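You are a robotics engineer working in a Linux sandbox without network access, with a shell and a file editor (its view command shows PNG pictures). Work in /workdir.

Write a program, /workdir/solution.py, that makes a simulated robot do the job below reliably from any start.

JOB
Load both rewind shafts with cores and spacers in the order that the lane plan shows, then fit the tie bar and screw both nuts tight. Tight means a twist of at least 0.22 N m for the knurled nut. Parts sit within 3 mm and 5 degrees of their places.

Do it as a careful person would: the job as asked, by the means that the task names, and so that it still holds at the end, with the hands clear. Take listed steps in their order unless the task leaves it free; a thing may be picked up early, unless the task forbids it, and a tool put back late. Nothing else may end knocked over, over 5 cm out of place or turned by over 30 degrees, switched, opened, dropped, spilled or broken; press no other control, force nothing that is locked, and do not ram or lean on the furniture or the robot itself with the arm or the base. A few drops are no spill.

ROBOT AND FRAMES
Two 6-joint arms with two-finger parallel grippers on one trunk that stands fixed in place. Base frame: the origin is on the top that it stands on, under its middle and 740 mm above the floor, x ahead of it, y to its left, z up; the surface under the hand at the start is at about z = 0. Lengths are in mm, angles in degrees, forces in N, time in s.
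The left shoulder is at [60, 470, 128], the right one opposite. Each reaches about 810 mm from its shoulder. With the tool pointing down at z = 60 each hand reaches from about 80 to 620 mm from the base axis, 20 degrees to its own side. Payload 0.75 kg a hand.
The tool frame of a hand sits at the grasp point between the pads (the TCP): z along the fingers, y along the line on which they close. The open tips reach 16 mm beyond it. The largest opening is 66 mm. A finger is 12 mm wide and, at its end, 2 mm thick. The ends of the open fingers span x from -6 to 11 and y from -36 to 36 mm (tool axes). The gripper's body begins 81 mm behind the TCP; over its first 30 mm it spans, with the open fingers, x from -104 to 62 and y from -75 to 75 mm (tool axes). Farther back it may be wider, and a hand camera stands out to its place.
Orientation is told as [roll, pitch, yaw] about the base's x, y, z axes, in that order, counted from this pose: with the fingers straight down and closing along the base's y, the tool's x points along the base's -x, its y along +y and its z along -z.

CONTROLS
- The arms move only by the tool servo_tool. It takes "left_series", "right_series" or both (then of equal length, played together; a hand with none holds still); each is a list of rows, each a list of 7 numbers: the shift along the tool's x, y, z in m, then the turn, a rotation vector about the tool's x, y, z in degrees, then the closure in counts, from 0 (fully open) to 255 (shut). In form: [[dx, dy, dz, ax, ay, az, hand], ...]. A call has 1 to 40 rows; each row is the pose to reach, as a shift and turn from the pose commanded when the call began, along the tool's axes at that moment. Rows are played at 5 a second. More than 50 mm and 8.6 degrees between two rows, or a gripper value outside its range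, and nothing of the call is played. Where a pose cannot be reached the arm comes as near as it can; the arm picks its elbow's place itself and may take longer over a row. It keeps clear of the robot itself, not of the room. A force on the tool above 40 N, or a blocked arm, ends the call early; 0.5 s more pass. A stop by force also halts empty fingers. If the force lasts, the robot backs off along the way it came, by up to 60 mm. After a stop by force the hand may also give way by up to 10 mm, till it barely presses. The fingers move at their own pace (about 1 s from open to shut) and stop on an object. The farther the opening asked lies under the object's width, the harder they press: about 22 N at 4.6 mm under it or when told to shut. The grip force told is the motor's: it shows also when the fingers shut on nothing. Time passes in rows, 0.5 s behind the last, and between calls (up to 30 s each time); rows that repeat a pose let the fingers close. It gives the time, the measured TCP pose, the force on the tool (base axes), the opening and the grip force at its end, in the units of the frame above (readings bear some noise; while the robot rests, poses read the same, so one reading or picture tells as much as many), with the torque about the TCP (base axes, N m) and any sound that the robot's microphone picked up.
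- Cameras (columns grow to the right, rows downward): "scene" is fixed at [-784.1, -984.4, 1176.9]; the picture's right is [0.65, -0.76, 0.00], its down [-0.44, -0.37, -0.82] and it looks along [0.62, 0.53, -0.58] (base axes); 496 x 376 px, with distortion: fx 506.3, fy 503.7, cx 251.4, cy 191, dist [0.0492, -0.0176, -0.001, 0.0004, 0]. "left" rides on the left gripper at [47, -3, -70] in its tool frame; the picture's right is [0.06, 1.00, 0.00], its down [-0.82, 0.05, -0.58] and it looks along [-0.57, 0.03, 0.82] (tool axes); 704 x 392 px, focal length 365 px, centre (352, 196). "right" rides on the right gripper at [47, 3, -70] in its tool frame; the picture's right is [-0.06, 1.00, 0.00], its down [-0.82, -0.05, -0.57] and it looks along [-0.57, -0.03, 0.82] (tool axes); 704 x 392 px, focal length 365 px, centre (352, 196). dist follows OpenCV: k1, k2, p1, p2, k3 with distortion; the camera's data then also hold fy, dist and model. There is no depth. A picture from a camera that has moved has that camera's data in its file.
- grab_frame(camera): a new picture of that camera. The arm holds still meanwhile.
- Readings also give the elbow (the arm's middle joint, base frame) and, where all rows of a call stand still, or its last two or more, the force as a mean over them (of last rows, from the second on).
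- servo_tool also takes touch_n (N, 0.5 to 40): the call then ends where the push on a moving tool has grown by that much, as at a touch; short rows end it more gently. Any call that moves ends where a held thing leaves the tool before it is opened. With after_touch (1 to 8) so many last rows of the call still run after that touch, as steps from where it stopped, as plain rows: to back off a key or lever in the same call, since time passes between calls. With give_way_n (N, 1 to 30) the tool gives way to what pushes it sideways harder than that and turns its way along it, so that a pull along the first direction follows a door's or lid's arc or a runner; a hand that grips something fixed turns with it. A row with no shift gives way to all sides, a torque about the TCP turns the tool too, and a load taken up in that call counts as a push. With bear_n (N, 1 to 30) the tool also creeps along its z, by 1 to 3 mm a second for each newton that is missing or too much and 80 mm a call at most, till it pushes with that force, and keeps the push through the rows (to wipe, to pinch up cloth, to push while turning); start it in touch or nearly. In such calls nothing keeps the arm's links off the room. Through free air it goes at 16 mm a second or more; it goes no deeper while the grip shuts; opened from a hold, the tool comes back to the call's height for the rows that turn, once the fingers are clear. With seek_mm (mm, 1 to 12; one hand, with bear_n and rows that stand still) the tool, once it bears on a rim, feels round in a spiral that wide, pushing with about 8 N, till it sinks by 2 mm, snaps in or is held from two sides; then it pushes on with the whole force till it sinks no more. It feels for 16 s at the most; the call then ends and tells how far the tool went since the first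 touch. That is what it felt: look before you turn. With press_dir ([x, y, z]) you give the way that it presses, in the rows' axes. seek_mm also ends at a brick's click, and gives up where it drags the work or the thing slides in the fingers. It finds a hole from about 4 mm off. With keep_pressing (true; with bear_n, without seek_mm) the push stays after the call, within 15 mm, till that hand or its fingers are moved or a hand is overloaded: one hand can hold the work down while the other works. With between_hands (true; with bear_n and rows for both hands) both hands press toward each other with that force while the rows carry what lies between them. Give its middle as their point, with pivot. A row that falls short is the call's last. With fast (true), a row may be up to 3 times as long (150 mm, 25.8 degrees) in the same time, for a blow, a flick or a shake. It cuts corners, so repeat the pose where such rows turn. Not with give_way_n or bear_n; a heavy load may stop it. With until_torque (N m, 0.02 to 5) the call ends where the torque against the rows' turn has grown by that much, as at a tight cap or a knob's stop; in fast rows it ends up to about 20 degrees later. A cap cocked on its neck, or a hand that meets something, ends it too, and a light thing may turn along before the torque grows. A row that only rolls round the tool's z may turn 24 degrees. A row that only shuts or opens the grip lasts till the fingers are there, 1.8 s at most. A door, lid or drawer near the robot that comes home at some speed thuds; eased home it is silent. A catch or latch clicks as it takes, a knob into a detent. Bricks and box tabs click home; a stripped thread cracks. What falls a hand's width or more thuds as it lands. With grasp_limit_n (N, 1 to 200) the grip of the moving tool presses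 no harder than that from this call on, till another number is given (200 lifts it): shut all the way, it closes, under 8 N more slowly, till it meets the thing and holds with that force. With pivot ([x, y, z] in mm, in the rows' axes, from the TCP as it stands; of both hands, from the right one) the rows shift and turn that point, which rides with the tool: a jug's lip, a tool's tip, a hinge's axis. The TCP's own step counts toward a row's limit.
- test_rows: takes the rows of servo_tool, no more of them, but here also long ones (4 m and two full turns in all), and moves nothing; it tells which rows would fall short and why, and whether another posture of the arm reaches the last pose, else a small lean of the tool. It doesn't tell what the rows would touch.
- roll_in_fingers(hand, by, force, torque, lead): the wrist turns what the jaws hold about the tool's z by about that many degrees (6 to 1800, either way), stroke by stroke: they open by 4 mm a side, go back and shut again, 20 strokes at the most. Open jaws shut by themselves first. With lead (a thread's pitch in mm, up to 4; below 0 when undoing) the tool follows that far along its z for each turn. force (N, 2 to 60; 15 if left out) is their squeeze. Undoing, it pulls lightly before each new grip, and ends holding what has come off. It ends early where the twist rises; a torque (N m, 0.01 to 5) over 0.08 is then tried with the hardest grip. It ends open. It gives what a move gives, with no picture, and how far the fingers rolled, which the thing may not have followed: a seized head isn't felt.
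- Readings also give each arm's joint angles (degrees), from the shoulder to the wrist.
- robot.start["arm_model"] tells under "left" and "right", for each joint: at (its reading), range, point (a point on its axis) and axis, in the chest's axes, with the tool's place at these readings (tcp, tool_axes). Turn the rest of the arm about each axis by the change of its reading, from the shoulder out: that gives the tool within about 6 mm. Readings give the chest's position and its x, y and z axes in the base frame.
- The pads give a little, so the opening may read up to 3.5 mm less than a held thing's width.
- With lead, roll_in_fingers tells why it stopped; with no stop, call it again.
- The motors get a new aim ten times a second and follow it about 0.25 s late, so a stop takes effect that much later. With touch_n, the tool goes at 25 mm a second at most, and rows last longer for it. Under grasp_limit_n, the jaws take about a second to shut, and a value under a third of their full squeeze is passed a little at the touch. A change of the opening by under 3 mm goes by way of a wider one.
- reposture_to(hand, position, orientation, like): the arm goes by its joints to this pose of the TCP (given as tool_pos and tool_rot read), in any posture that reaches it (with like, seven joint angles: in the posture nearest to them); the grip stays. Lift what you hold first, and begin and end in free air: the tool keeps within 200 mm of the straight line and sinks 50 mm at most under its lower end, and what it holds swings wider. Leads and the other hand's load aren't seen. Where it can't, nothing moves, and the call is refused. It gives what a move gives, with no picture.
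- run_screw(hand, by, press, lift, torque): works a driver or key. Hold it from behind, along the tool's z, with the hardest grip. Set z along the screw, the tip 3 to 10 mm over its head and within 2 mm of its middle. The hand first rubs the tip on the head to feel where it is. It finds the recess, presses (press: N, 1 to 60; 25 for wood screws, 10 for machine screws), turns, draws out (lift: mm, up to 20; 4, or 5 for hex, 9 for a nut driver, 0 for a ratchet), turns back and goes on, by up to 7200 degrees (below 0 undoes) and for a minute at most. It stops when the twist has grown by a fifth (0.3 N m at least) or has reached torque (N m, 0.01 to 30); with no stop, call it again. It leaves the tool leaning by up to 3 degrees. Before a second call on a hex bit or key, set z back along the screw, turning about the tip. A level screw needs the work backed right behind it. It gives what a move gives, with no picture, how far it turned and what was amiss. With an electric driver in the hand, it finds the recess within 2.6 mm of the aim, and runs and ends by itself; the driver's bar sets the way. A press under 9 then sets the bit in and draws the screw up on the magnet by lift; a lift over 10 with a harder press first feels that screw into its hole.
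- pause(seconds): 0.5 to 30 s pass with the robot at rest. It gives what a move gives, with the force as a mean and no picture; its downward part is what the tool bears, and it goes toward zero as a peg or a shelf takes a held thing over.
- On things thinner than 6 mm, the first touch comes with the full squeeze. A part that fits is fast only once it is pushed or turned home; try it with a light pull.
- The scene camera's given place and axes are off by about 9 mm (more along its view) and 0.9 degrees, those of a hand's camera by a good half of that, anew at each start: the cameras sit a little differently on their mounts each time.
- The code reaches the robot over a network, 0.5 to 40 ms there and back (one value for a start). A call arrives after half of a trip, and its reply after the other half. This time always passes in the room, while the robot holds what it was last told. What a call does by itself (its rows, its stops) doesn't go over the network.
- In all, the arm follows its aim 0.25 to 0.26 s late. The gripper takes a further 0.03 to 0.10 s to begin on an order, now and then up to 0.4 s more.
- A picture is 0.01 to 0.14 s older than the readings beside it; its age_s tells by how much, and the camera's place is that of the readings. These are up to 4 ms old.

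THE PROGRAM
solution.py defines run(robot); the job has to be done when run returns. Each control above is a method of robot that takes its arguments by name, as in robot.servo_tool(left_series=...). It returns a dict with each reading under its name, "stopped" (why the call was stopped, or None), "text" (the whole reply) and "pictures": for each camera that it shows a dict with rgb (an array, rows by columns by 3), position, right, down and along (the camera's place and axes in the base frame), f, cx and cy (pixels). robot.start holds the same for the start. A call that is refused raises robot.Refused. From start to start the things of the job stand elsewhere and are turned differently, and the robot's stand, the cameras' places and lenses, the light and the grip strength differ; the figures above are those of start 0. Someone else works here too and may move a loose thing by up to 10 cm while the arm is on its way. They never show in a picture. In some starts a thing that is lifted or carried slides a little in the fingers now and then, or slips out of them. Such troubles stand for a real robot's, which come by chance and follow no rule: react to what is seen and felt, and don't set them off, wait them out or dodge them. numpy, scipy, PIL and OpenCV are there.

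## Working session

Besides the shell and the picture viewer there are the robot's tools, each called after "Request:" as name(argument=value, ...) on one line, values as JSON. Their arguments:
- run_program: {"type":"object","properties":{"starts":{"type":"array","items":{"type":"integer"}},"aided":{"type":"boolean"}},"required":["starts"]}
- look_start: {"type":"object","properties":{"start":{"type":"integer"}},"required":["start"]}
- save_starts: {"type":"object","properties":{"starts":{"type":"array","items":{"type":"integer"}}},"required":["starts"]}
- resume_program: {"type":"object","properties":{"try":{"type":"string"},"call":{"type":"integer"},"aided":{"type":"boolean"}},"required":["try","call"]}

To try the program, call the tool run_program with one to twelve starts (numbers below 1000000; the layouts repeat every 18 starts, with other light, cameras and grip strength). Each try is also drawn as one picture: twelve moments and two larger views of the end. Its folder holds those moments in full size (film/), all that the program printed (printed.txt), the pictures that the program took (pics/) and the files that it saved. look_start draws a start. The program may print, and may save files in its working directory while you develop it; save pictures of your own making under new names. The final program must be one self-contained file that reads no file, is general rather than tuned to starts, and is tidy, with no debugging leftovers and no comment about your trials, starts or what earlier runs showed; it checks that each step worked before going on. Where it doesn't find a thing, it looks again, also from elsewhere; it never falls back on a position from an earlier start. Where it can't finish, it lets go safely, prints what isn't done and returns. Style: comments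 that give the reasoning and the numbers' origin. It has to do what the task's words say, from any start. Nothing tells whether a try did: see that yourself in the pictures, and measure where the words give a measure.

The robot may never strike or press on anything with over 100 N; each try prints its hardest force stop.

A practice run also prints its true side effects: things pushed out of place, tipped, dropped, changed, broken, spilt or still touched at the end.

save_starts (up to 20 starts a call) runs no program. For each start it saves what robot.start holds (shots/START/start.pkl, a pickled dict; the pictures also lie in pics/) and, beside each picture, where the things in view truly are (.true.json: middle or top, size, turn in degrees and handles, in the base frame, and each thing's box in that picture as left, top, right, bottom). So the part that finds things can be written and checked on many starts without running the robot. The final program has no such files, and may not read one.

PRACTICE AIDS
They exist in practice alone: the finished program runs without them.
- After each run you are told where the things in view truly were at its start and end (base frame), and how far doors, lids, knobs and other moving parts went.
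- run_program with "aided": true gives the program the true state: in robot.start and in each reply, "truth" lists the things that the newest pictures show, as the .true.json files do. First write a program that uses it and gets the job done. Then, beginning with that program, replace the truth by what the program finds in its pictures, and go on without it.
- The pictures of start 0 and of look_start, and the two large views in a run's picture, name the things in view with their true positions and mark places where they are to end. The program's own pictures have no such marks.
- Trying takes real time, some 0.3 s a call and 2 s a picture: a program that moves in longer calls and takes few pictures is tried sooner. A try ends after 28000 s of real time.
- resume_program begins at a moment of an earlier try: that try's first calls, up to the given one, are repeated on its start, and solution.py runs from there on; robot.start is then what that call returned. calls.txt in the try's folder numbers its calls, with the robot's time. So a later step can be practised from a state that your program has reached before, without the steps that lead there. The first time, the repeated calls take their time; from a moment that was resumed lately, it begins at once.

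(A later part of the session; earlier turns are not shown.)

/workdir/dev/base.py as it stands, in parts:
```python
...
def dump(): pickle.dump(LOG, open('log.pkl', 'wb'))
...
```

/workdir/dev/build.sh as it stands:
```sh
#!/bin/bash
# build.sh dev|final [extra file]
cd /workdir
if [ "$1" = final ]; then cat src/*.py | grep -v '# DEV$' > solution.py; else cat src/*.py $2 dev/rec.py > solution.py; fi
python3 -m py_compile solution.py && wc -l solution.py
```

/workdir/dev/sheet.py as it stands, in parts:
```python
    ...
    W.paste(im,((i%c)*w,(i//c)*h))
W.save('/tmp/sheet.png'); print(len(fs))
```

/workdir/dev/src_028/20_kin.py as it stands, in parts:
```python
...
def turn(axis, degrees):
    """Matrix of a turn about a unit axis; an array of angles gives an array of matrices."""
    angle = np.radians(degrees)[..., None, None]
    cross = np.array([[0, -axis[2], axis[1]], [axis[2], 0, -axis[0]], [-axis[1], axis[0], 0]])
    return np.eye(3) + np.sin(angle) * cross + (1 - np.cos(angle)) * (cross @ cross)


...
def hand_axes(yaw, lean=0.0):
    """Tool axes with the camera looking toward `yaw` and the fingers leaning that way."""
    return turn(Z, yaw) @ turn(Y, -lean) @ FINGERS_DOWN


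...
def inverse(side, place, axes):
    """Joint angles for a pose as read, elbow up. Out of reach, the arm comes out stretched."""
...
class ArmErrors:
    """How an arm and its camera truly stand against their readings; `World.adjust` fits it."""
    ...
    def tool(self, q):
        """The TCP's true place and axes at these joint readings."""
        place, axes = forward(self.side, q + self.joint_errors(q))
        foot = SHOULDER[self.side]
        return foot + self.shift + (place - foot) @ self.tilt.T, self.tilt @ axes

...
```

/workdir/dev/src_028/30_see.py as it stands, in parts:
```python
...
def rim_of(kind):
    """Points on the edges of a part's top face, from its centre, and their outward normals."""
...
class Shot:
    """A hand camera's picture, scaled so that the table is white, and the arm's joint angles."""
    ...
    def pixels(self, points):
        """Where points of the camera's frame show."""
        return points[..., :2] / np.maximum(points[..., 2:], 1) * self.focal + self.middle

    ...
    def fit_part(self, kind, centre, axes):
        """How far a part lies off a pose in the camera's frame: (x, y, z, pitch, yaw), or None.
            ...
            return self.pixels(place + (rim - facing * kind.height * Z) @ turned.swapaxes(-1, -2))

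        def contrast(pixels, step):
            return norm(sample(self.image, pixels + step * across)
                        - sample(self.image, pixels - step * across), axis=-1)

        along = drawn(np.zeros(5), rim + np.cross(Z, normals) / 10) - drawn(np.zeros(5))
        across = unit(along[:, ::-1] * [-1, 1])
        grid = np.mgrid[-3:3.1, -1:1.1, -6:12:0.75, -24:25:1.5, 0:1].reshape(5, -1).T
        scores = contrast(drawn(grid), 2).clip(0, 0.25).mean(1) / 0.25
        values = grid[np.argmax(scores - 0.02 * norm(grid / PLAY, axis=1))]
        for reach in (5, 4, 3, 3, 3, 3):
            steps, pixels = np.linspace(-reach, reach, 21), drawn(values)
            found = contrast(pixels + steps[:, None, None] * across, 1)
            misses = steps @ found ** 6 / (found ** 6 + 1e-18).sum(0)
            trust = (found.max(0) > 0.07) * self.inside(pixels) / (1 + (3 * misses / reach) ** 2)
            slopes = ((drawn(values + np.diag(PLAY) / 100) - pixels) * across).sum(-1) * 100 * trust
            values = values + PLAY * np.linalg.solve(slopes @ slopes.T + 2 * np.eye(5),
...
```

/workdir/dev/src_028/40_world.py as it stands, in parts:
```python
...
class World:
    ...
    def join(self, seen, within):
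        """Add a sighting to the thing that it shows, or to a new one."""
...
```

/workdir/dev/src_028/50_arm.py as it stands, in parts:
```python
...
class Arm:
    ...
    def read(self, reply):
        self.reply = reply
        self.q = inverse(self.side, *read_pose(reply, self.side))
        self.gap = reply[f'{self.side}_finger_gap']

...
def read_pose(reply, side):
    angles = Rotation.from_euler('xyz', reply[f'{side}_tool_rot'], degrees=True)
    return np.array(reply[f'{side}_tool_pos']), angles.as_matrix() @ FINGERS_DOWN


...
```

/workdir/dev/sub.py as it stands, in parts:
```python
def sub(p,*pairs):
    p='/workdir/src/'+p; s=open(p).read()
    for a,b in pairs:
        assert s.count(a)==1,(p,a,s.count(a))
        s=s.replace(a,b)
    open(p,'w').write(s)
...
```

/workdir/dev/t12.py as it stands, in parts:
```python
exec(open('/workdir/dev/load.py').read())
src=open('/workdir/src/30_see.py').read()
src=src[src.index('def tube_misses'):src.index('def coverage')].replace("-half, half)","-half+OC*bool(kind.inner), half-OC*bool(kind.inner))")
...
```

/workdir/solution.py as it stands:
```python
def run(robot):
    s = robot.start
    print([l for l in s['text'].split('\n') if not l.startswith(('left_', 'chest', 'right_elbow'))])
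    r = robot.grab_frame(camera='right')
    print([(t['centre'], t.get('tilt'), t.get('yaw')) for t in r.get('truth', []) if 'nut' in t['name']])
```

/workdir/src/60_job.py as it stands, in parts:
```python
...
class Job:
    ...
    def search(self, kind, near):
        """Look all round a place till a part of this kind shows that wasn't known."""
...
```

Request:
resume_program(try="045_start1223", call=443, aided=true)

```text
start 1223: the program ran to its end; ended at 848 s after 1 calls; force stops 0; side effects: rw nut1 is still touched; picture: runs/048_start1223/film.png
truly, at the start (base frame, mm): narrow core middle [122.0, 119.0, 8.0], turned 107.0 degrees; narrow spacer middle [359.0, -330.0, 8.0], turned -55.0 degrees; medium spacer middle [94.0, -76.0, 11.0], turned -57.0 degrees; medium core middle [291.0, 372.0, 11.0], turned 74.0 degrees; narrow core middle [424.0, -11.0, 8.0], turned 62.0 degrees; narrow spacer middle [190.0, -182.0, 8.0], turned 167.0 degrees; wide spacer middle [328.0, -150.0, 15.0], turned -156.0 degrees; wide core middle [218.0, 254.0, 15.0], turned -5.0 degrees; medium core middle [436.0, -114.0, 11.0], turned -78.0 degrees; medium spacer middle [344.0, 201.0, 11.0], turned -146.0 degrees; tie bar middle [204.0, 81.0, 6.0], turned 86.0 degrees; knurled nut middle [144.0, 229.0, 9.0], turned -27.0 degrees; knurled nut middle [406.0, -233.0, 9.0], turned 50.0 degrees; leaflet middle [578.0, 280.0, 133.0], turned -82.0 degrees; lane plan middle [611.0, -213.0, 133.0], turned -91.0 degrees
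truly, at the end (base frame, mm): narrow core middle [314.0, 88.0, 27.0], turned 131.0 degrees; narrow spacer middle [314.0, -28.0, 64.0], turned -24.0 degrees; medium spacer middle [314.0, -28.0, 113.0], turned -1.0 degrees; medium core middle [314.0, 88.0, 112.0], turned 40.0 degrees; narrow core middle [314.0, 88.0, 64.0], turned 57.0 degrees; narrow spacer middle [314.0, -28.0, 27.0], turned 159.0 degrees; wide spacer middle [314.0, 88.0, 86.0], turned -145.0 degrees; wide core middle [314.0, -28.0, 87.0], turned -11.0 degrees; medium core middle [314.0, -28.0, 46.0], turned -74.0 degrees; medium spacer middle [314.0, 88.0, 46.0], turned -135.0 degrees; tie bar middle [313.0, 31.0, 129.0], turned 90.0 degrees; knurled nut middle [314.0, 88.0, 144.0], turned -100.0 degrees; knurled nut middle [314.0, -28.0, 154.0], turned -82.0 degrees; lane plan middle [611.0, -213.0, 133.0], turned -91.0 degrees; leaflet middle [578.0, 280.0, 133.0], turned -82.0 degrees
['time_s: 847.9', 'right_tool_pos: [315.4, -30.6, 175.3]', 'right_tool_rot: [-0.7, -0.4, -94.8]', 'right_force: [6.3, 10.7, 4.5]', 'right_moment: [-0.23, 0.07, 0.02]', 'right_finger_gap: 33.8', 'right_grip_force: 32.6', 'right_joint angles: [59.6, 32.5, 0.0, 52.4, 0.5, 95.7, 154.4]', "right joints allow a turn about the tool's z of: [20.0, -330.0]"]
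[([314.0, 88.0, 144.0], 0, -100.0), ([314.0, -28.0, 154.0], 4, -82.0)]
```

Request:
resume_program(try="045_start1223", call=444, aided=true)

```text
start 1223: the program ran to its end; ended at 850 s after 1 calls; force stops 0; side effects: rw nut1 is still touched; picture: runs/049_start1223/film.png
truly, at the start (base frame, mm): narrow core middle [122.0, 119.0, 8.0], turned 107.0 degrees; narrow spacer middle [359.0, -330.0, 8.0], turned -55.0 degrees; medium spacer middle [94.0, -76.0, 11.0], turned -57.0 degrees; medium core middle [291.0, 372.0, 11.0], turned 74.0 degrees; narrow core middle [424.0, -11.0, 8.0], turned 62.0 degrees; narrow spacer middle [190.0, -182.0, 8.0], turned 167.0 degrees; wide spacer middle [328.0, -150.0, 15.0], turned -156.0 degrees; wide core middle [218.0, 254.0, 15.0], turned -5.0 degrees; medium core middle [436.0, -114.0, 11.0], turned -78.0 degrees; medium spacer middle [344.0, 201.0, 11.0], turned -146.0 degrees; tie bar middle [204.0, 81.0, 6.0], turned 86.0 degrees; knurled nut middle [144.0, 229.0, 9.0], turned -27.0 degrees; knurled nut middle [406.0, -233.0, 9.0], turned 50.0 degrees; leaflet middle [578.0, 280.0, 133.0], turned -82.0 degrees; lane plan middle [611.0, -213.0, 133.0], turned -91.0 degrees
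truly, at the end (base frame, mm): narrow core middle [314.0, 88.0, 27.0], turned 131.0 degrees; narrow spacer middle [314.0, -28.0, 64.0], turned -24.0 degrees; medium spacer middle [314.0, -28.0, 113.0], turned -1.0 degrees; medium core middle [314.0, 88.0, 112.0], turned 40.0 degrees; narrow core middle [314.0, 88.0, 64.0], turned 57.0 degrees; narrow spacer middle [314.0, -28.0, 27.0], turned 159.0 degrees; wide spacer middle [314.0, 88.0, 86.0], turned -145.0 degrees; wide core middle [314.0, -28.0, 87.0], turned -11.0 degrees; medium core middle [314.0, -28.0, 46.0], turned -74.0 degrees; medium spacer middle [314.0, 88.0, 46.0], turned -135.0 degrees; tie bar middle [313.0, 31.0, 129.0], turned 90.0 degrees; knurled nut middle [314.0, 88.0, 144.0], turned -100.0 degrees; knurled nut middle [315.0, -26.0, 164.0], turned -82.0 degrees; lane plan middle [611.0, -213.0, 133.0], turned -91.0 degrees; leaflet middle [578.0, 280.0, 133.0], turned -82.0 degrees
['time_s: 850.0', 'right_tool_pos: [316.2, -28.8, 185.2]', 'right_tool_rot: [-0.4, 0.2, -95.0]', 'right_force: [-7.5, -12.8, -6.3]', 'right_moment: [0.2, -0.16, 0.0]', 'right_finger_gap: 33.8', 'right_grip_force: 32.6', 'right_joint angles: [59.7, 32.7, 0.0, 50.2, 0.5, 97.0, 154.7]', "right joints allow a turn about the tool's z of: [20.0, -330.0]"]
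[([314.0, 88.0, 144.0], 0, -100.0), ([315.0, -26.0, 164.0], 4, -82.0)]
```

Request:
resume_program(try="045_start1223", call=446, aided=true)

```text
start 1223: the program ran to its end; ended at 855 s after 1 calls; force stops 0; side effects: none; picture: runs/050_start1223/film.png
truly, at the start (base frame, mm): narrow core middle [122.0, 119.0, 8.0], turned 107.0 degrees; narrow spacer middle [359.0, -330.0, 8.0], turned -55.0 degrees; medium spacer middle [94.0, -76.0, 11.0], turned -57.0 degrees; medium core middle [291.0, 372.0, 11.0], turned 74.0 degrees; narrow core middle [424.0, -11.0, 8.0], turned 62.0 degrees; narrow spacer middle [190.0, -182.0, 8.0], turned 167.0 degrees; wide spacer middle [328.0, -150.0, 15.0], turned -156.0 degrees; wide core middle [218.0, 254.0, 15.0], turned -5.0 degrees; medium core middle [436.0, -114.0, 11.0], turned -78.0 degrees; medium spacer middle [344.0, 201.0, 11.0], turned -146.0 degrees; tie bar middle [204.0, 81.0, 6.0], turned 86.0 degrees; knurled nut middle [144.0, 229.0, 9.0], turned -27.0 degrees; knurled nut middle [406.0, -233.0, 9.0], turned 50.0 degrees; leaflet middle [578.0, 280.0, 133.0], turned -82.0 degrees; lane plan middle [611.0, -213.0, 133.0], turned -91.0 degrees
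truly, at the end (base frame, mm): narrow core middle [314.0, 88.0, 27.0], turned 131.0 degrees; narrow spacer middle [314.0, -28.0, 64.0], turned -24.0 degrees; medium spacer middle [314.0, -28.0, 113.0], turned -1.0 degrees; medium core middle [314.0, 88.0, 112.0], turned 40.0 degrees; narrow core middle [314.0, 88.0, 64.0], turned 57.0 degrees; narrow spacer middle [314.0, -28.0, 27.0], turned 159.0 degrees; wide spacer middle [314.0, 88.0, 86.0], turned -145.0 degrees; wide core middle [314.0, -28.0, 87.0], turned -11.0 degrees; medium core middle [314.0, -28.0, 46.0], turned -74.0 degrees; medium spacer middle [314.0, 88.0, 46.0], turned -135.0 degrees; tie bar middle [313.0, 31.0, 129.0], turned 90.0 degrees; knurled nut middle [314.0, 88.0, 144.0], turned -100.0 degrees; lane plan middle [611.0, -213.0, 133.0], turned -91.0 degrees; leaflet middle [578.0, 280.0, 133.0], turned -82.0 degrees
['time_s: 854.9', 'right_tool_pos: [316.4, -27.0, 184.4]', 'right_tool_rot: [0.2, -0.4, 152.3]', 'right_force: [2.6, 4.1, 3.6]', 'right_mean force: [1.9, 3.59, 3.2]', 'right_moment: [-0.18, 0.03, -0.06]', 'right_finger_gap: 65.8', 'right_grip_force: 0.1', 'right_joint angles: [59.8, 33.4, 0.0, 49.2, 0.4, 97.6, -92.5]', "right joints allow a turn about the tool's z of: [260.0, -80.0]", 'heard: thud']
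[([314.0, 88.0, 144.0], 0, -100.0), ([424.0, -75.0, 9.0], 180, -176.0)]
```

```bash
cd /workdir && dev/build.sh final >/dev/null; cat > dev/slides.py <<'E'
import re,glob,sys,collections
import numpy as np
first=[]; 
for f in sorted(sum((glob.glob(f'/workdir/runs/{r}*/out.txt') for r in sys.argv[1:]),[])):
    cur=None
    def flush():
        if cur and cur[0]=='nut': print(f.split('/')[-2], ' | '.join(cur[1]))
        elif cur and any('*' in x for x in cur[1]): print('    ',f.split('/')[-2], cur[0], ' | '.join(cur[1]))
    for l in open(f):
        if 'gripped' in l: flush(); cur=None
        m=re.search(r'fit ([a-z 0-9]+) \[([^\]]*)\] ([\d.]+)',l)
        if m:
            v=np.array(m[2].split(),float); s=float(m[3]); cur=cur or (m[1],[])
            cur[1].append(('%.1f %.1f %.1f (%.2f)'%(v[0],v[2],v[3],s)+('*' if v[2]<-2.5 else '')) if s>0.62 else 'x%.2f'%s)
        elif cur and ('AGAIN' in l or 'put down' in l or 'SLIPPED' in l): cur[1].append(l.split('] ')[1][:9].strip())
        elif 'put down' in l: cur=None
E
python3 dev/slides.py 027 038 042 046 | cut -c1-190
```

```text
027_start41 0.8 -0.8 1.8 (0.83) | 0.1 -0.2 -0.8 (0.79)
027_start41 0.5 -0.3 1.3 (0.86) | 0.0 -0.0 -0.1 (0.89)
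027_start41 0.9 -0.9 1.6 (0.81) | x0.33
027_start42 0.7 -1.2 1.1 (0.76) | x0.38
027_start42 0.7 -0.4 1.1 (0.78) | x0.34
027_start43 0.3 -1.1 -0.2 (0.78) | x0.34
027_start43 0.8 -1.4 -0.0 (0.73) | x0.41
027_start44 0.7 -0.8 1.3 (0.89) | x0.40
027_start44 1.0 -0.4 1.9 (0.92) | 0.1 -0.1 -0.4 (0.90)
027_start44 0.6 -0.3 2.3 (0.83) | 0.5 -0.4 -2.2 (0.78) | 0.1 -0.1 -0.2 (0.77) | NUT AGAIN | x0.62 | 0.2 0.3 2.6 (0.79) | 0.1 -0.1 -0.3 (0.77)
027_start45 0.8 -0.6 1.1 (0.88) | 0.1 -0.2 -0.3 (0.80)
027_start45 0.3 -1.0 -0.0 (0.72) | x0.36
027_start46 0.9 -0.7 1.9 (0.94) | 0.1 -0.2 -0.6 (0.78)
027_start46 0.9 -1.6 1.3 (0.83) | x0.39
027_start47 0.8 -0.3 1.9 (0.92) | 0.0 -0.1 -0.3 (0.88)
027_start47 0.3 -0.4 2.1 (0.83) | 0.2 -0.3 -0.8 (0.72)
027_start47 1.6 0.5 2.1 (0.93) | 0.4 -0.4 -0.6 (0.92)
027_start47 -0.2 -0.9 0.8 (0.78) | x0.37
027_start48 1.1 -0.7 0.9 (0.84) | 0.2 -0.3 -0.7 (0.75)
027_start48 1.7 -0.8 0.9 (0.87) | 0.2 -0.4 -1.2 (0.80) | x0.37
027_start49 -0.9 -0.7 2.1 (0.81) | 0.1 -0.2 -0.4 (0.81)
027_start49 1.0 -0.3 1.8 (0.90) | 0.1 -0.2 -0.4 (0.67) | NUT AGAIN | -1.0 -5.9 0.3 (0.87)* | x0.38 | SLIPPED n
027_start49 0.3 -1.1 -4.6 (0.70) | -0.0 0.1 1.1 (0.72)
027_start49 0.7 -0.8 1.1 (0.78) | 0.1 0.0 0.6 (0.67)
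     027_start50 spacer 15 mm -0.3 -6.5 -0.1 (0.97)* | 0.0 0.5 1.9 (0.94) | 0.0 -0.1 -0.2 (0.93) | -0.0 0.2 0.5 (0.96)
027_start50 0.4 -0.8 0.9 (0.83) | 0.1 -0.2 -0.6 (0.69)
027_start50 0.3 -1.2 1.6 (0.88) | x0.41
027_start51 0.9 -0.2 1.4 (0.86) | 0.0 -0.1 -0.2 (0.75)
027_start51 0.7 -0.6 2.7 (0.92) | 0.1 -0.1 -0.5 (0.90)
027_start51 0.5 -0.6 1.4 (0.80) | 0.2 -0.3 -0.9 (0.75)
     027_start52 spacer 22 mm 0.7 -3.0 2.2 (0.96)* | 0.1 -0.1 -0.2 (0.97) | -0.0 -0.0 0.1 (0.88)
     027_start52 tie bar 0.2 -4.9 -0.2 (0.95)* | 0.1 -0.1 0.0 (0.96) | 0.2 -0.0 0.0 (0.86) | 0.2 -0.6 0.4 (0.80)
027_start52 0.5 -0.7 1.3 (0.92) | 0.3 -0.5 -1.3 (0.80) | 0.0 -0.0 0.0 (0.82)
027_start52 2.0 -0.3 1.5 (0.91) | 0.2 -0.2 -0.4 (0.93)
027_start52 -0.2 -0.7 1.3 (0.84) | 0.2 -0.3 -0.8 (0.77)
038_start103 0.6 -0.7 1.6 (0.88) | 0.1 -0.1 -0.2 (0.88)
038_start103 1.9 -0.7 2.0 (0.90) | 0.2 -0.3 -1.0 (0.78)
038_start103 0.1 -1.2 -2.3 (0.73) | 0.1 -0.3 -1.1 (0.75)
038_start103 1.3 -1.4 3.0 (0.89) | x0.33
038_start53 0.5 -0.4 2.0 (0.88) | 0.0 -0.2 -1.2 (0.75)
038_start53 0.4 -0.8 0.9 (0.83) | x0.43
038_start54 0.5 -0.4 1.8 (0.87) | 0.1 -0.2 -0.5 (0.76)
038_start54 1.3 -0.9 1.4 (0.81) | x0.44
     038_start55 core 15 mm 1.3 -3.9 2.8 (0.95)* | -0.0 0.1 -0.0 (0.91) | 0.3 0.3 -4.4 (0.85) | 0.1 0.1 -0.8 (0.84) | 0.1 -0.1 1.0 (0.83) | 0.0 -0.0 0.1 (0.90) | 0.1 0.2 -3.5 (0.87)
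038_start55 0.6 -0.1 2.6 (0.90) | 0.2 -0.4 -1.2 (0.80) | -0.0 0.1 0.1 (0.83)
038_start55 1.1 -0.7 0.8 (0.86) | x0.46
038_start56 0.9 -0.6 1.2 (0.83) | 0.2 -0.3 -0.7 (0.72)
038_start56 1.4 -0.0 1.9 (0.96) | 0.4 -0.4 -0.6 (0.96)
038_start56 0.3 -0.9 1.4 (0.87) | 0.1 -0.3 -0.7 (0.81)
     038_start57 tie bar 0.8 -4.3 -0.1 (0.93)* | 0.3 -0.2 0.0 (0.95) | 0.2 -0.1 0.0 (0.94) | 0.8 -0.4 0.3 (0.72)
038_start57 0.5 -0.8 1.9 (0.88) | 0.3 -0.6 -1.4 (0.80) | 0.0 0.1 0.4 (0.79)
038_start57 0.9 -0.6 2.0 (0.97) | 0.1 -0.2 -0.5 (0.95)
038_start57 0.3 -0.3 2.3 (0.74) | 0.3 -0.7 -1.7 (0.68) | 0.1 -0.2 -0.8 (0.73)
038_start58 0.5 -0.2 2.5 (0.94) | x0.38
038_start58 0.4 -0.4 1.0 (0.83) | 0.2 -0.4 -1.3 (0.78) | 0.1 -0.1 -0.2 (0.76)
038_start59 0.5 -1.1 2.0 (0.87) | 0.1 -0.3 -1.0 (0.78)
038_start59 0.7 -0.6 2.0 (0.92) | 0.1 -0.1 -0.4 (0.93)
038_start59 0.7 -1.0 1.1 (0.81) | x0.30
038_start60 0.6 -0.4 2.0 (0.93) | x0.39
038_start60 0.8 -0.9 1.2 (0.83) | 0.1 -0.1 -0.7 (0.70)
038_start61 0.2 -0.7 2.1 (0.83) | x0.38
038_start61 1.4 -0.1 0.7 (0.84) | 0.1 -0.2 -0.6 (0.76)
038_start62 2.1 -0.9 1.2 (0.89) | x0.26
038_start62 0.8 -0.7 1.8 (0.95) | 0.1 -0.1 -0.5 (0.92)
038_start62 1.0 -1.2 1.3 (0.89) | 0.1 -0.2 -0.5 (0.79)
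038_start63 0.3 -1.1 1.7 (0.94) | 0.0 -0.1 -0.7 (0.78)
038_start63 0.7 -1.0 1.3 (0.75) | x0.44
042_start49 1.2 -0.7 2.1 (0.93) | 0.1 -0.1 -0.4 (0.89)
042_start49 0.9 -1.2 1.1 (0.88) | 0.1 -0.1 -0.1 (0.72)
042_start49 0.1 -1.2 -3.7 (0.71) | 0.1 -0.2 -1.2 (0.64)
042_start49 1.1 -1.1 1.2 (0.79) | x0.30
042_start56 0.3 -0.2 1.7 (0.83) | x0.27
042_start56 1.1 -0.1 2.0 (0.97) | 0.3 -0.3 -0.5 (0.97)
042_start56 0.3 -0.6 1.4 (0.87) | 0.1 -0.1 0.0 (0.77)
042_start57 1.3 -0.2 1.8 (0.88) | 0.2 -0.4 -1.0 (0.79)
042_start57 0.7 -0.4 1.5 (0.93) | 0.1 -0.1 -0.2 (0.89)
042_start57 0.6 -0.6 1.6 (0.76) | 0.1 -0.3 -0.8 (0.72)
042_start64 0.8 -1.2 0.3 (0.78) | x0.41
042_start64 0.9 -1.5 0.5 (0.79) | x0.42
042_start65 0.1 -0.8 1.9 (0.94) | 0.0 -0.1 -0.2 (0.90)
042_start65 0.6 -0.6 0.7 (0.82) | 0.1 -0.1 -0.1 (0.70)
042_start65 0.9 0.1 1.7 (0.97) | 0.1 -0.1 -0.3 (0.95)
042_start65 0.5 -0.5 1.1 (0.82) | 0.1 -0.2 -0.8 (0.80)
     042_start66 core 15 mm 0.8 -6.2 0.1 (0.93)* | -0.0 -0.0 -0.1 (0.90) | 0.0 0.0 0.1 (0.93)
042_start66 0.5 -0.4 1.5 (0.74) | 0.0 -0.0 0.1 (0.77)
042_start66 0.9 -1.4 0.8 (0.80) | -0.0 -0.0 -0.2 (0.75)
042_start67 0.6 -0.7 0.6 (0.82) | 0.0 0.0 0.1 (0.79)
042_start67 0.9 -1.4 1.8 (0.91) | x0.38
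042_start67 1.0 -1.4 3.8 (0.65) | 0.1 -0.1 0.0 (0.64)
042_start67 1.0 -1.2 -0.3 (0.70) | x0.39
042_start68 1.8 0.7 2.5 (0.89) | x0.37
042_start68 0.5 -0.6 0.7 (0.78) | x0.38
042_start69 1.0 -0.8 0.0 (0.72) | 0.1 0.0 0.6 (0.72)
042_start69 0.3 -0.8 0.9 (0.80) | 0.1 -0.2 -0.8 (0.75)
042_start69 0.7 -0.9 0.2 (0.74) | 0.1 -0.1 -0.4 (0.66)
     042_start70 core 15 mm 1.0 -4.4 2.8 (0.91)* | 0.0 -2.5 2.0 (0.98) | -0.1 0.1 0.1 (0.93) | 0.6 0.5 -5.9 (0.86) | 0.1 0.0 -0.8 (0.93) | 0.0 -0.0 -0.1 (0.95) | -0.0 -0.0 0.1 (0.85)
042_start70 0.4 -0.8 1.6 (0.91) | 0.1 -0.3 -0.7 (0.72)
042_start70 1.1 -0.2 1.6 (0.94) | 0.1 -0.1 -0.2 (0.94)
042_start70 0.2 -0.8 1.5 (0.83) | x0.41
042_start71 0.6 -0.8 1.4 (0.86) | 0.1 -0.2 -0.5 (0.67)
042_start71 0.8 -1.0 0.3 (0.80) | x0.31
042_start72 0.3 -0.1 1.5 (0.83) | x0.38
042_start72 0.6 -1.3 0.6 (0.75) | 0.2 -0.4 -0.9 (0.67)
046_start1214 0.4 -0.6 1.2 (0.91) | 0.1 -0.2 -0.7 (0.70)
046_start1214 1.0 -0.8 2.2 (0.91) | 0.0 -0.1 -0.6 (0.88)
046_start1214 0.9 -1.1 1.8 (0.91) | 0.1 -0.3 -1.1 (0.83)
     046_start1219 tie bar 0.9 -4.8 0.0 (0.92)* | 0.2 -0.0 0.1 (0.91) | -0.1 -0.0 -0.1 (0.88) | 0.6 -0.5 0.1 (0.76)
046_start1219 0.9 -0.6 1.3 (0.91) | 0.0 -0.0 0.0 (0.89)
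046_start1219 0.3 -0.8 0.9 (0.89) | 0.3 -0.4 -0.8 (0.77)
046_start1219 1.7 -0.1 1.1 (0.90) | 0.6 -0.3 -0.5 (0.86)
046_start1219 x0.48 | 0.9 -9.2 4.9 (0.79)* | x0.42 | NUT AGAIN | 0.0 -0.3 0.2 (0.84) | x0.39 | NUT AGAIN | -0.1 -0.6 0.9 (0.79) | x0.40 | NUT AGAIN | -0.0 -0.3 -1.2 (0.78) | x0.46 | SLIPPED 
046_start1223 0.5 -0.3 1.8 (0.81) | 0.1 -0.3 -0.9 (0.71)
046_start1223 1.0 -0.9 1.9 (0.92) | x0.45
```

```bash
cd /workdir && nproc; free -g | head -2; grep -H "SLIPPED" runs/0*/out.txt | cut -c1-140 | grep -v "nut 2[0-9]\.\|nut 30" | tail -40; ls dev; grep -l "thud" runs/*/out.txt | head
```

```text
2
               total        used        free      shared  buff/cache   available
Mem:               3           0           3           0           0           3
runs/016_start2/out.txt:[93 156s] SLIPPED core 15 mm 39.6 [350.47  57.85 109.99]
runs/017_start12/out.txt:[174 304s] SLIPPED spacer 30 mm 0.0 [ 455.89 -129.99  193.08]
runs/017_start12/out.txt:[590 984s] SLIPPED nut 0.0 [383.26 -68.01 149.84]
runs/017_start2/out.txt:[276 493s] SLIPPED tie bar 0.0 [490.34  88.32 181.04]
runs/017_start2/out.txt:[471 832s] SLIPPED nut 0.0 [347.49 -72.8  180.04]
runs/018_start16/out.txt:[490 898s] SLIPPED nut 0.0 [362.53   0.12 159.16]
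runs/020_start19/out.txt:[159 299s] SLIPPED spacer 15 mm 0.0 [ 165.08 -288.16    4.88]
runs/021_start10/out.txt:[75 139s] SLIPPED core 15 mm 33.1 [314.56  83.94 122.51]
runs/021_start10/out.txt:[90 174s] SLIPPED core 15 mm 33.1 [315.29  85.04 122.3 ]
runs/021_start10/out.txt:[106 210s] SLIPPED core 15 mm 20.9 [309.39  84.84 125.1 ]
runs/021_start10/out.txt:[120 244s] SLIPPED core 15 mm 33.1 [314.75  83.35 122.45]
runs/021_start14/out.txt:[74 138s] SLIPPED core 15 mm 20.3 [356.1   87.25 127.86]
runs/021_start14/out.txt:[88 172s] SLIPPED core 15 mm 32.1 [361.34  92.04 123.62]
runs/021_start14/out.txt:[104 209s] SLIPPED core 15 mm 32.3 [361.54  92.66 123.36]
runs/021_start14/out.txt:[120 246s] SLIPPED core 15 mm 32.3 [361.71  92.42 122.72]
runs/022_start13/out.txt:[477 845s] SLIPPED spacer 30 mm 55.0 [309.59  97.21 106.84]
runs/023_start8/out.txt:[101 184s] SLIPPED spacer 15 mm 0.0 [357.16  14.77 185.87]
runs/025_start39/out.txt:[225 416s] SLIPPED spacer 30 mm 0.0 [ 420.42 -162.34  194.81]
runs/026_start39/out.txt:[360 724s] SLIPPED nut 0.0 [371.43  34.99 166.09]
runs/027_start49/out.txt:[327 665s] SLIPPED nut 0.0 [313.18  92.52 165.39]
runs/046_start1219/out.txt:[673 1085s] SLIPPED nut 0.0 [311.84 -18.48 165.67]
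_extra.py
_probe.py
b1.py
b2.py
b3.py
b4.py
b5.py
base.py
build.sh
cal1.pkl
cal1.py
cal2.pkl
cal2.py
cal3.pkl
cal3.py
cal4.py
cal5.py
calerr.py
cover.py
dims.py
dims2.py
dims3.py
e1.py
ev.sh
f1.py
final_024.py
final_028.py
final_043.py
fing.py
fr.py
fr2.py
fr3.py
fr4.py
fr5.py
ghosts.py
kin.py
lift.py
lint.py
load.py
m.py
mkset.py
mont.py
ortho.py
plot.py
rec.py
resume.py
seq.py
sheet.py
show.py
slides.py
src_016
src_018
src_020
src_022
src_024
src_026
src_027
src_028
sub.py
t1.py
t10.py
t11.py
t12.py
t13.py
t14.py
t15.py
t16.py
t17.py
t18.py
t19.py
t2.py
t20.py
t21.py
t22.py
t23.py
t24.py
t25.py
t3.py
t4.py
t5.py
t6.py
t7.py
t8.py
t9.py
tight.py
vis.py
runs/023_start8/out.txt
runs/025_start39/out.txt
```

```bash
cd /workdir && ls runs/*/log.pkl | sed 's/runs.//;s/_.*//' | uniq -c | tr '\n' ' '; cat > dev/capture.py <<'E'
"""collect (picture, kind, centre, axes) of every in-hand measurement from recorded runs"""
import sys, re, glob, pickle, io
src=''.join(open(f).read() for f in sorted(glob.glob('/workdir/src/*.py')))
dbg=lambda *a: None
exec(src)
out=[]
for d in sorted(sum((glob.glob(f'/workdir/runs/{r}_*') for r in sys.argv[1:]),[])):
    try: LOG=pickle.load(open(d+'/log.pkl','rb'))
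    except Exception: continue
    st=sorted(glob.glob(d+'/state*.pkl'),key=lambda f:int(re.search(r'state(\d+)',f)[1]))
    if not st: continue
    S=pickle.load(open(st[-1],'rb')); E={k:ArmErrors(k,*m,v) for k,(m,v) in S['err'].items()}
    grip=None
    for l in open(d+'/out.txt'):
        m=re.match(r'\[(\d+) ',l)
        if not m: continue
        n=int(m[1])
        if 'gripped' in l:
            side='left' if 'left_series' in LOG[n][1] else 'right'
            q=inverse(side,*read_pose(LOG[n][2],side)); ax=E[side].tool(q)[1]
            c=np.array(re.search(r' \[([^\]]*)\]\s*$',l)[1].split(),float)
            grip=Grip(c*(1,0,1),np.degrees(np.arctan2(-ax[2,0],-ax[2,2]))); k=0
        m=re.search(r'fit ([a-z 0-9]+) \[([^\]]*)\] ([\d.]+)',l)
        if m and grip and LOG[n][0]=='grab_frame':
            last=next(r for a,b,r in LOG[n::-1] if a=='servo_tool')
            if last[side+'_finger_gap']>60: continue
            v=np.array(m[2].split(),float); s=float(m[3])
            p=LOG[n][2]['pictures'][side]
            tr=[(t['centre'],t.get('tilt')) for t in LOG[n][2].get('truth',[]) if norm(t['centre']-E[side].tool(inverse(side,*read_pose(last,side)))[0])<28]
            camera,view=E[side].mount; axes=hand_axes(-grip.skew,grip.lean).T
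            if m[1]=='nut' or s<0.8 or abs(v[2])>2 or abs(v[3])>4 or n%6==0:
                out.append(dict(run=d.split('/')[-1],n=n,k=k,kind=m[1],side=side,png=cv2.imencode('.png',p['rgb'])[1],f=p['f'],cx=p['cx'],cy=p['cy'],centre=(grip.centre-camera)@view,axes=view.T@axes,v=v,s=s,grip=tuple(grip),truth=tr))
            k+=1
            if s>0.62: grip=Grip(grip.centre+axes@v[:3],grip.lean+v[3],grip.skew+v[4])
    del LOG
pickle.dump(out,open('/workdir/dev/held.pkl','wb')); print(len(out), Counter((o['kind'],o['s']>0.62) for o in out))
E
time python3 dev/capture.py 026 027 038 042 046
```

```text
      1 003       4 004       2 005      12 006       2 007       1 008       4 009       4 010       1 012       1 014       2 015       6 016       6 017       6 018      12 019      12 020       3 021       3 022       4 023       3 025       6 026      12 027       1 032       1 034       1 035       1 037      12 038       1 039       1 040       1 041      12 042       1 044       3 046 681 Counter({('nut', True): 228, ('core 22 mm', True): 104, ('core 15 mm', True): 86, ('spacer 22 mm', True): 54, ('nut', False): 48, ('spacer 15 mm', True): 47, ('core 30 mm', True): 42, ('tie bar', True): 35, ('spacer 30 mm', True): 34, ('core 22 mm', False): 3})
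real	0m27.162s
user	0m23.423s
sys	0m2.793s
```

```bash
cd /workdir && cat > dev/fitx.py <<'E'
import sys, re, glob, pickle, time
src=''.join(open(f).read() for f in sorted(glob.glob('/workdir/src/*.py')))
last=[]
def dbg(*a): last.append(a)
exec(src)
np.set_printoptions(precision=2, suppress=True, linewidth=200)
D=pickle.load(open('/workdir/dev/held.pkl','rb'))
K={k.name:k for k in ROUNDS}
def shot_of(o): return Shot(o['side'],None,dict(rgb=cv2.imdecode(o['png'],1),f=o['f'],cx=o['cx'],cy=o['cy']))
def draw(o,vals):
    s=shot_of(o); kind=K[o['kind']]; rim,normals=rim_of(kind); centre,axes=o['centre'],o['axes']
    im=(np.clip(s.image,0,1)**0.5*255).astype(np.uint8)[40:260,242:462]; im=cv2.resize(im,None,fx=2,fy=2)
    for values,c in zip(vals,((0,255,0),(255,0,0),(0,128,255))):
        turned = axes @ turn(Y, values[3]) @ turn(Z, values[4]); place=(centre+values[:3]@axes.T)[None]
        facing=((place@turned+rim)*normals).sum(-1,keepdims=True)<0
        for p in s.pixels(place+(rim-facing*kind.height*Z)@turned.T): cv2.circle(im,tuple(((p-(242,40)+.25)*2).round().astype(int).tolist()),1,c,-1)
    cv2.putText(im,f"{o['run']} {o['n']}",(3,15),0,.5,(255,0,255)); return im
def sheet(ims,c=4):
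    ims=ims+[ims[0]*0]*(-len(ims)%c)
    cv2.imwrite('/tmp/sheet.png',np.vstack([np.hstack(ims[i:i+c]) for i in range(0,len(ims),c)])[...,::-1])
E
python3 - <<'E'
exec(open('/workdir/dev/fitx.py').read())
bad=[o for o in D if o['s']<0.62]
sel=[o for o in bad if o['kind']=='nut'][::7]+[o for o in bad if o['kind']!='nut'][:1]+[o for o in bad if o['k']==0 and o['kind']=='nut'][-1:]
sheet([draw(o,[np.zeros(5),o['v']]) for o in sel],3)
E
```

```text
(no output)
```

View /tmp/sheet.png

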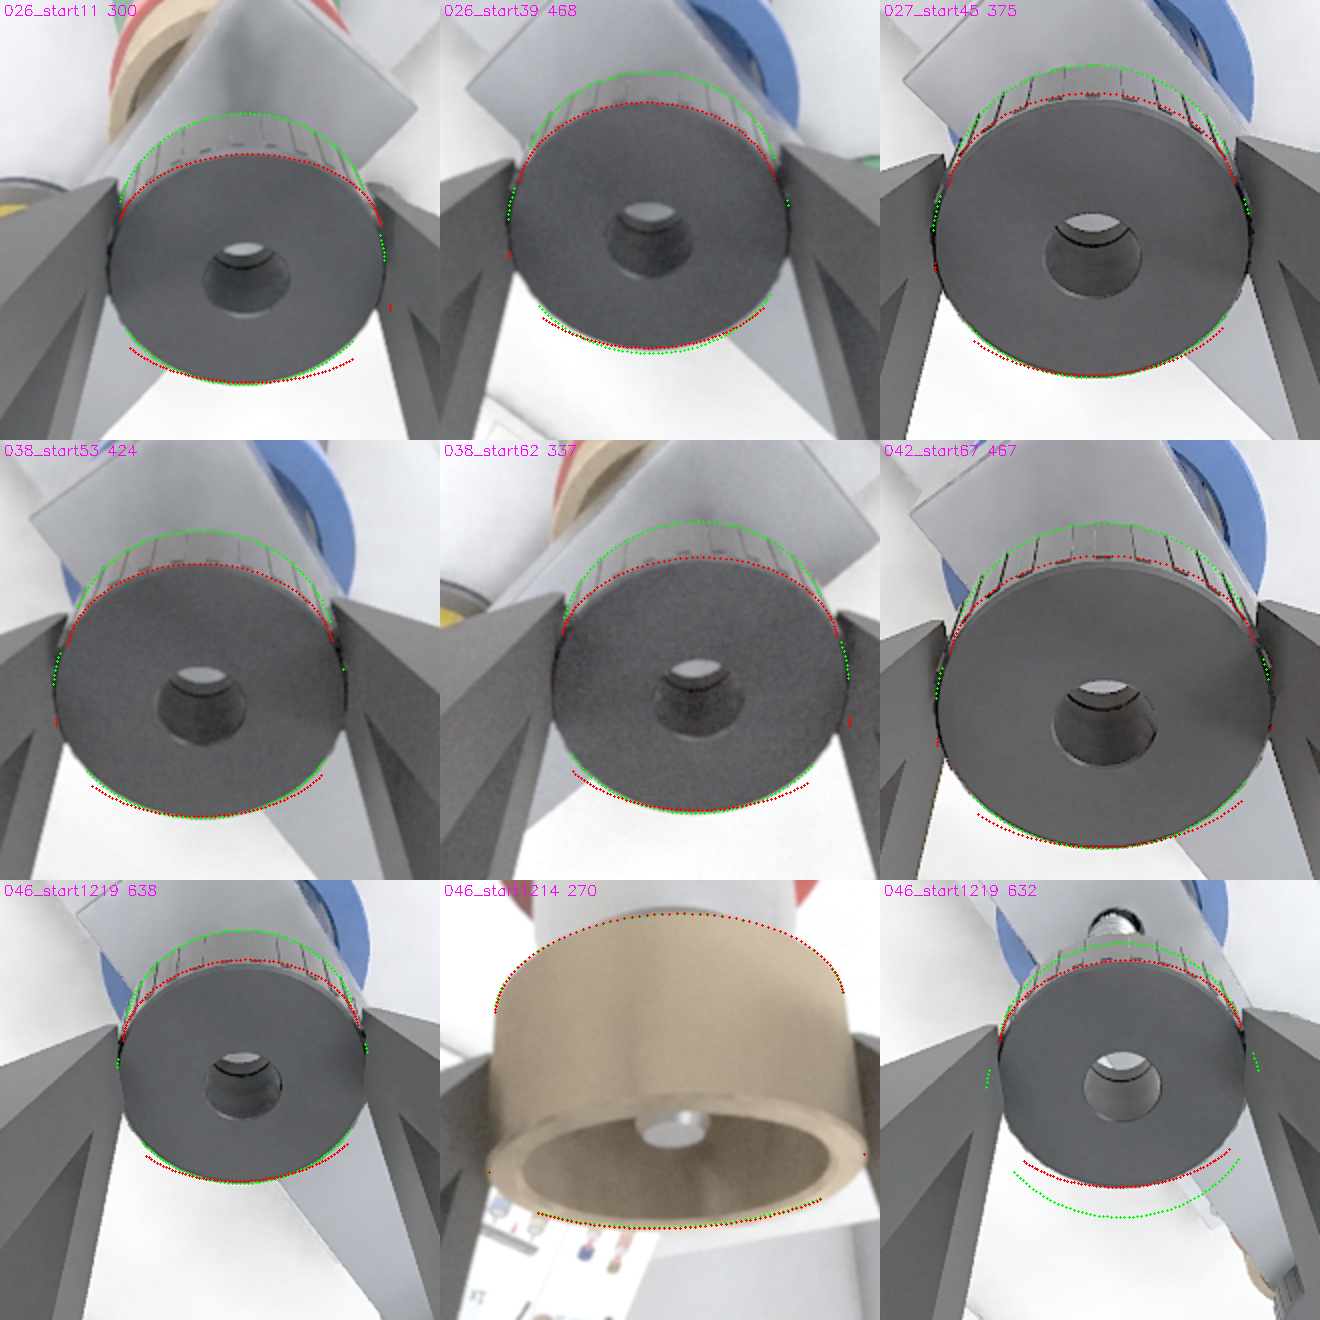

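```bash
cd /workdir && python3 - <<'E'
exec(open('dev/sub.py').read())
sub('30_see.py',
("""        grid = np.mgrid[-3:3.1, -1:1.1, -6:12:0.75, -24:25:1.5, 0:1].reshape(5, -1).T
""","""        tip = 9 if kind is NUT else 24         # at 17 degrees, a nut's outline is its top face's
        grid = np.mgrid[-3:3.1, -1:1.1, -12:12:0.75, -tip:tip + 1:1.5, 0:1].reshape(5, -1).T
"""))
E
python3 - <<'E'
exec(open('/workdir/dev/fitx.py').read())
t0=time.process_time(); R=[]
for o in D:
    shot_of(o).fit_part(K[o['kind']],o['centre'],o['axes']); _,_,v,s=last[-1]; R.append((v,s))
    if s<0.62 or o['s']<0.62 or abs(v-o['v']).max()>1.0: print(o['run'],o['n'],o['k'],o['kind'],o['v'],o['s'],'->',v,round(s,2),o['truth'][-1:])
print((time.process_time()-t0)/len(D))
E
```

```text
026_start11 300 1 nut [ 1.47  0.57  4.06 22.14 -0.08] 0.43 -> [ 0.45 -0.05 -0.86 -2.46 -0.05] 0.73 [([364.0, 38.0, 162.0], 0)]
026_start11 412 1 nut [ 1.83  0.14  2.49 19.1  -0.05] 0.38 -> [ 0.08  0.   -0.2  -0.69  0.  ] 0.75 [([364.0, -78.0, 162.0], 1)]
026_start21 439 1 nut [ 1.8   0.24  2.38 18.21 -0.07] 0.41 -> [ 0.09  0.02 -0.26 -0.98  0.  ] 0.69 [([363.0, -78.0, 163.0], 0)]
026_start29 463 1 nut [ 2.7  -0.29  0.86 16.48  0.01] 0.42 -> [ 0.15 -0.01 -0.38 -1.4  -0.01] 0.75 [([364.0, -78.0, 163.0], 1)]
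026_start3 325 1 nut [ 2.49 -0.08 -0.27 11.43  0.06] 0.38 -> [ 0.1  -0.07 -0.17 -0.29 -0.  ] 0.64 [([364.0, 38.0, 163.0], 0)]
026_start3 432 1 nut [ 1.9   0.08  1.95 17.41 -0.  ] 0.49 -> [ 0.26 -0.02 -0.53 -1.42 -0.01] 0.76 [([364.0, -78.0, 164.0], 0)]
026_start39 464 0 nut [ 2.6  -0.62  0.35 19.39 -0.02] 0.41 -> [ 0.16 -0.16 -0.92  0.36  0.  ] 0.7 [([369.0, -77.0, 192.0], 0)]
026_start39 468 1 nut [ 2.68 -0.55  0.2  19.21 -0.01] 0.41 -> [ 0.25 -0.17 -0.98  0.7   0.  ] 0.63 [([364.0, -78.0, 162.0], 0)]
027_start41 440 1 nut [ 2.51  0.07  1.25 17.06 -0.13] 0.33 -> [ 0.19 -0.02 -0.4  -1.31 -0.01] 0.74 [([364.0, -178.0, 162.0], 1)]
027_start42 294 1 nut [ 2.59  0.45  0.45 17.21 -0.02] 0.38 -> [ 3.06  0.26 -1.96  9.67  0.01] 0.56 [([363.0, 88.0, 163.0], 0)]
027_start42 381 1 nut [ 2.06 -0.07  1.95 17.44 -0.07] 0.34 -> [-0.04  0.07  0.02 -0.17 -0.  ] 0.75 [([364.0, -28.0, 163.0], 0)]
027_start43 279 1 nut [ 1.94 -0.05  1.98 19.37  0.06] 0.34 -> [ 0.12  0.   -0.11  0.49  0.  ] 0.7 [([364.0, 38.0, 162.0], 0)]
027_start43 372 1 nut [ 1.99  0.16  1.71 16.92 -0.06] 0.41 -> [ 0.    0.02 -0.01 -0.03 -0.  ] 0.74 [([364.0, -79.0, 164.0], 1)]
027_start44 317 1 nut [ 1.49  0.6   4.07 21.65 -0.09] 0.4 -> [ 0.23  0.02 -0.34 -0.63  0.  ] 0.71 [([364.0, 139.0, 163.0], 1)]
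027_start44 440 4 nut [0.16 0.03 0.26 2.58 0.01] 0.79 -> [-0.01 -0.    0.08  0.45  0.  ] 0.79 [([363.0, 23.0, 164.0], 2)]
027_start44 442 5 nut [ 0.05 -0.   -0.1  -0.32 -0.  ] 0.77 -> [-0.11 -0.04 -0.3  -2.48 -0.02] 0.77 [([363.0, 22.0, 161.0], 2)]
027_start45 375 1 nut [ 1.99 -0.1   1.25 16.34  0.14] 0.36 -> [ 0.07  0.   -0.12 -0.21 -0.  ] 0.7 [([364.0, -78.0, 164.0], 0)]
027_start46 491 1 nut [ 2.59 -0.73  1.29 17.62  0.04] 0.39 -> [ 0.11 -0.01 -0.27 -0.92 -0.02] 0.59 [([314.0, -28.0, 166.0], 0)]
027_start47 451 1 nut [ 1.7   0.23  2.72 19.32 -0.08] 0.37 -> [ 0.1  -0.02 -0.19 -0.36 -0.  ] 0.73 [([364.0, -79.0, 164.0], 0)]
027_start48 411 2 nut [ 1.79  0.07  2.36 19.36  0.02] 0.37 -> [ 0.   -0.   -0.04 -0.19  0.  ] 0.8 [([363.0, -178.0, 163.0], 1)]
027_start49 324 3 nut [ 0.27  0.03  5.87 24.34  0.01] 0.38 -> [0.01 0.01 0.02 0.15 0.  ] 0.74 [([314.0, 88.0, 162.0], 1)]
027_start50 452 1 nut [ 2.1   0.16  1.98 18.12 -0.02] 0.41 -> [ 0.11  0.05 -0.3  -1.12  0.  ] 0.69 [([363.0, -28.0, 161.0], 0)]
027_start51 234 3 core 22 mm [ 0.14  0.05 -0.15  0.25 -0.  ] 0.84 -> [ 0.31  0.03 -0.19  1.32 -0.02] 0.83 [([313.0, -9.0, 146.0], 8)]
038_start103 438 1 nut [ 2.61 -0.04  1.67 17.95  0.01] 0.33 -> [ 0.04  0.02 -0.03 -0.02 -0.  ] 0.72 [([314.0, -28.0, 164.0], 1)]
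038_start53 424 1 nut [ 2.49 -0.15  1.27 17.68  0.06] 0.43 -> [ 0.16  0.01 -0.22 -0.32 -0.  ] 0.63 [([314.0, -28.0, 163.0], 0)]
038_start54 454 1 nut [ 2.9  -0.21  0.62 16.51  0.04] 0.44 -> [ 0.2  -0.05 -0.34 -0.68 -0.01] 0.73 [([364.0, -78.0, 163.0], 1)]
038_start55 156 3 core 15 mm [ 0.1  -0.    0.05 -0.85  0.  ] 0.84 -> [ 1.23  0.07 -2.6   3.84 -0.01] 0.77 [([364.0, 37.0, 115.0], 7)]
038_start55 394 1 nut [ 2.53 -0.04  1.31 17.52 -0.  ] 0.46 -> [ 0.09  0.05 -0.17 -0.47 -0.  ] 0.74 [([364.0, -78.0, 163.0], 0)]
038_start58 367 1 nut [ 2.19 -0.08  1.61 18.19 -0.06] 0.38 -> [ 0.18 -0.09 -0.49 -1.83 -0.03] 0.8 [([364.0, 38.0, 159.0], 1)]
038_start59 480 1 nut [ 3.29 -0.04 -0.25 14.76 -0.02] 0.3 -> [ 0.17  0.03 -0.27 -0.5  -0.01] 0.76 [([363.0, -178.0, 163.0], 0)]
038_start60 320 1 nut [ 2.18  0.02  2.5  20.96 -0.2 ] 0.39 -> [ 0.12 -0.05 -0.24 -0.67 -0.01] 0.75 [([364.0, 88.0, 161.0], 1)]
038_start61 315 1 nut [ 2.41  0.06  0.92 16.74  0.08] 0.38 -> [ 0.14 -0.04 -0.4  -1.74 -0.02] 0.73 [([364.0, 38.0, 162.0], 0)]
038_start62 337 1 nut [ 1.61  0.16  3.08 20.59 -0.02] 0.26 -> [ 0.31 -0.03 -0.46 -0.85 -0.02] 0.65 [([364.0, 138.0, 164.0], 0)]
038_start63 429 1 nut [ 1.72 -0.52  1.92 16.79 -0.05] 0.44 -> [ 0.17 -0.01 -0.37 -1.13 -0.  ] 0.75 [([363.0, -78.0, 164.0], 0)]
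042_start49 447 1 nut [ 0.06  0.   -0.17 -1.16 -0.  ] 0.64 -> [-0.09  0.    0.19  1.01 -0.  ] 0.69 [([182.0, -30.0, 29.0], 3)]
042_start49 469 1 nut [ 1.93  0.05  2.09 18.05 -0.01] 0.3 -> [ 0.19 -0.01 -0.32 -0.82 -0.02] 0.67 [([314.0, -28.0, 164.0], 0)]
042_start56 312 1 nut [ 1.86 -0.03  2.18 19.22 -0.03] 0.27 -> [ 0.14 -0.06 -0.26 -0.69 -0.01] 0.7 [([364.0, 38.0, 164.0], 0)]
042_start64 319 1 nut [ 1.26  0.65  4.25 24.2  -0.03] 0.41 -> [ 0.14 -0.03 -0.24 -0.5  -0.01] 0.67 [([314.0, 88.0, 162.0], 0)]
042_start64 453 1 nut [ 2.86  0.08  0.9  17.24 -0.05] 0.42 -> [ 0.03  0.02 -0.01  0.07  0.  ] 0.75 [([313.0, -29.0, 165.0], 1)]
042_start67 333 1 nut [ 2.34  0.15  2.6  20.68 -0.18] 0.38 -> [ 0.25 -0.02 -0.31 -0.34 -0.  ] 0.65 [([313.0, 89.0, 163.0], 0)]
042_start67 467 1 nut [ 1.75 -0.01  2.32 17.39  0.08] 0.39 -> [ 0.46  0.   -0.36  0.76 -0.01] 0.63 [([314.0, -29.0, 163.0], 0)]
042_start68 380 1 nut [ 2.09 -0.15  2.38 19.69  0.02] 0.37 -> [ 0.22 -0.04 -0.45 -1.57 -0.03] 0.7 [([364.0, 88.0, 163.0], 0)]
042_start68 467 1 nut [ 1.75 -0.07  2.23 17.05  0.17] 0.38 -> [ 0.14 -0.   -0.22 -0.46 -0.  ] 0.74 [([364.0, -27.0, 162.0], 0)]
042_start70 499 1 nut [ 2.42  0.18  1.4  16.91 -0.1 ] 0.41 -> [ 0.17  0.   -0.39 -1.32 -0.01] 0.78 [([364.0, -128.0, 163.0], 0)]
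042_start71 388 1 nut [ 2.36  0.09  0.97 17.36 -0.01] 0.31 -> [ 2.72  0.06 -0.35 13.71 -0.01] 0.5 [([314.0, -28.0, 163.0], 0)]
042_start72 359 1 nut [ 1.99  0.16  2.92 21.46 -0.17] 0.38 -> [ 0.25 -0.08 -0.42 -0.86 -0.02] 0.61 [([364.0, 38.0, 160.0], 0)]
046_start1214 270 1 core 22 mm [ 0.    0.03  0.07 -0.47  0.  ] 0.54 -> [-0.02  0.06  0.08 -0.42  0.  ] 0.54 [([363.0, 136.0, 144.0], 1)]
046_start1214 271 2 core 22 mm [ 0.1   0.03 -0.04 -0.35  0.  ] 0.57 -> [ 0.06  0.06 -0.02 -0.33  0.  ] 0.57 [([363.0, 136.0, 144.0], 1)]
046_start1214 272 3 core 22 mm [ 0.08  0.02 -0.02 -0.38  0.  ] 0.6 -> [ 0.05  0.06 -0.01 -0.37  0.  ] 0.6 [([363.0, 136.0, 144.0], 1)]
046_start1219 632 0 nut [ 2.21  0.06 -4.66 23.18 -0.01] 0.48 -> [ 1.18  0.14 -8.77  1.85 -0.  ] 0.77 [([314.0, -26.0, 190.0], 1)]
046_start1219 638 2 nut [ 1.84  0.01  2.08 18.51 -0.04] 0.42 -> [ 0.19 -0.   -0.39 -0.99 -0.01] 0.82 [([314.0, -27.0, 163.0], 5)]
046_start1219 647 4 nut [ 1.63  0.12  2.47 18.76 -0.05] 0.39 -> [ 0.16 -0.02 -0.41 -1.51 -0.  ] 0.83 [([315.0, -28.0, 164.0], 5)]
046_start1219 659 6 nut [ 1.67 -0.11  2.45 18.86 -0.01] 0.4 -> [ 0.1   0.   -0.2  -0.51 -0.01] 0.79 [([316.0, -28.0, 164.0], 6)]
046_start1219 670 8 nut [ 1.78 -0.19  2.21 18.85  0.06] 0.46 -> [ 0.12  0.04 -0.23 -0.41 -0.  ] 0.73 [([314.0, -27.0, 162.0], 5)]
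046_start1223 447 1 nut [ 2.31  0.06  1.67 17.77  0.11] 0.45 -> [ 0.21  0.02 -0.45 -1.44 -0.01] 0.71 [([314.0, -28.0, 164.0], 0)]
0.44110564882525694
```

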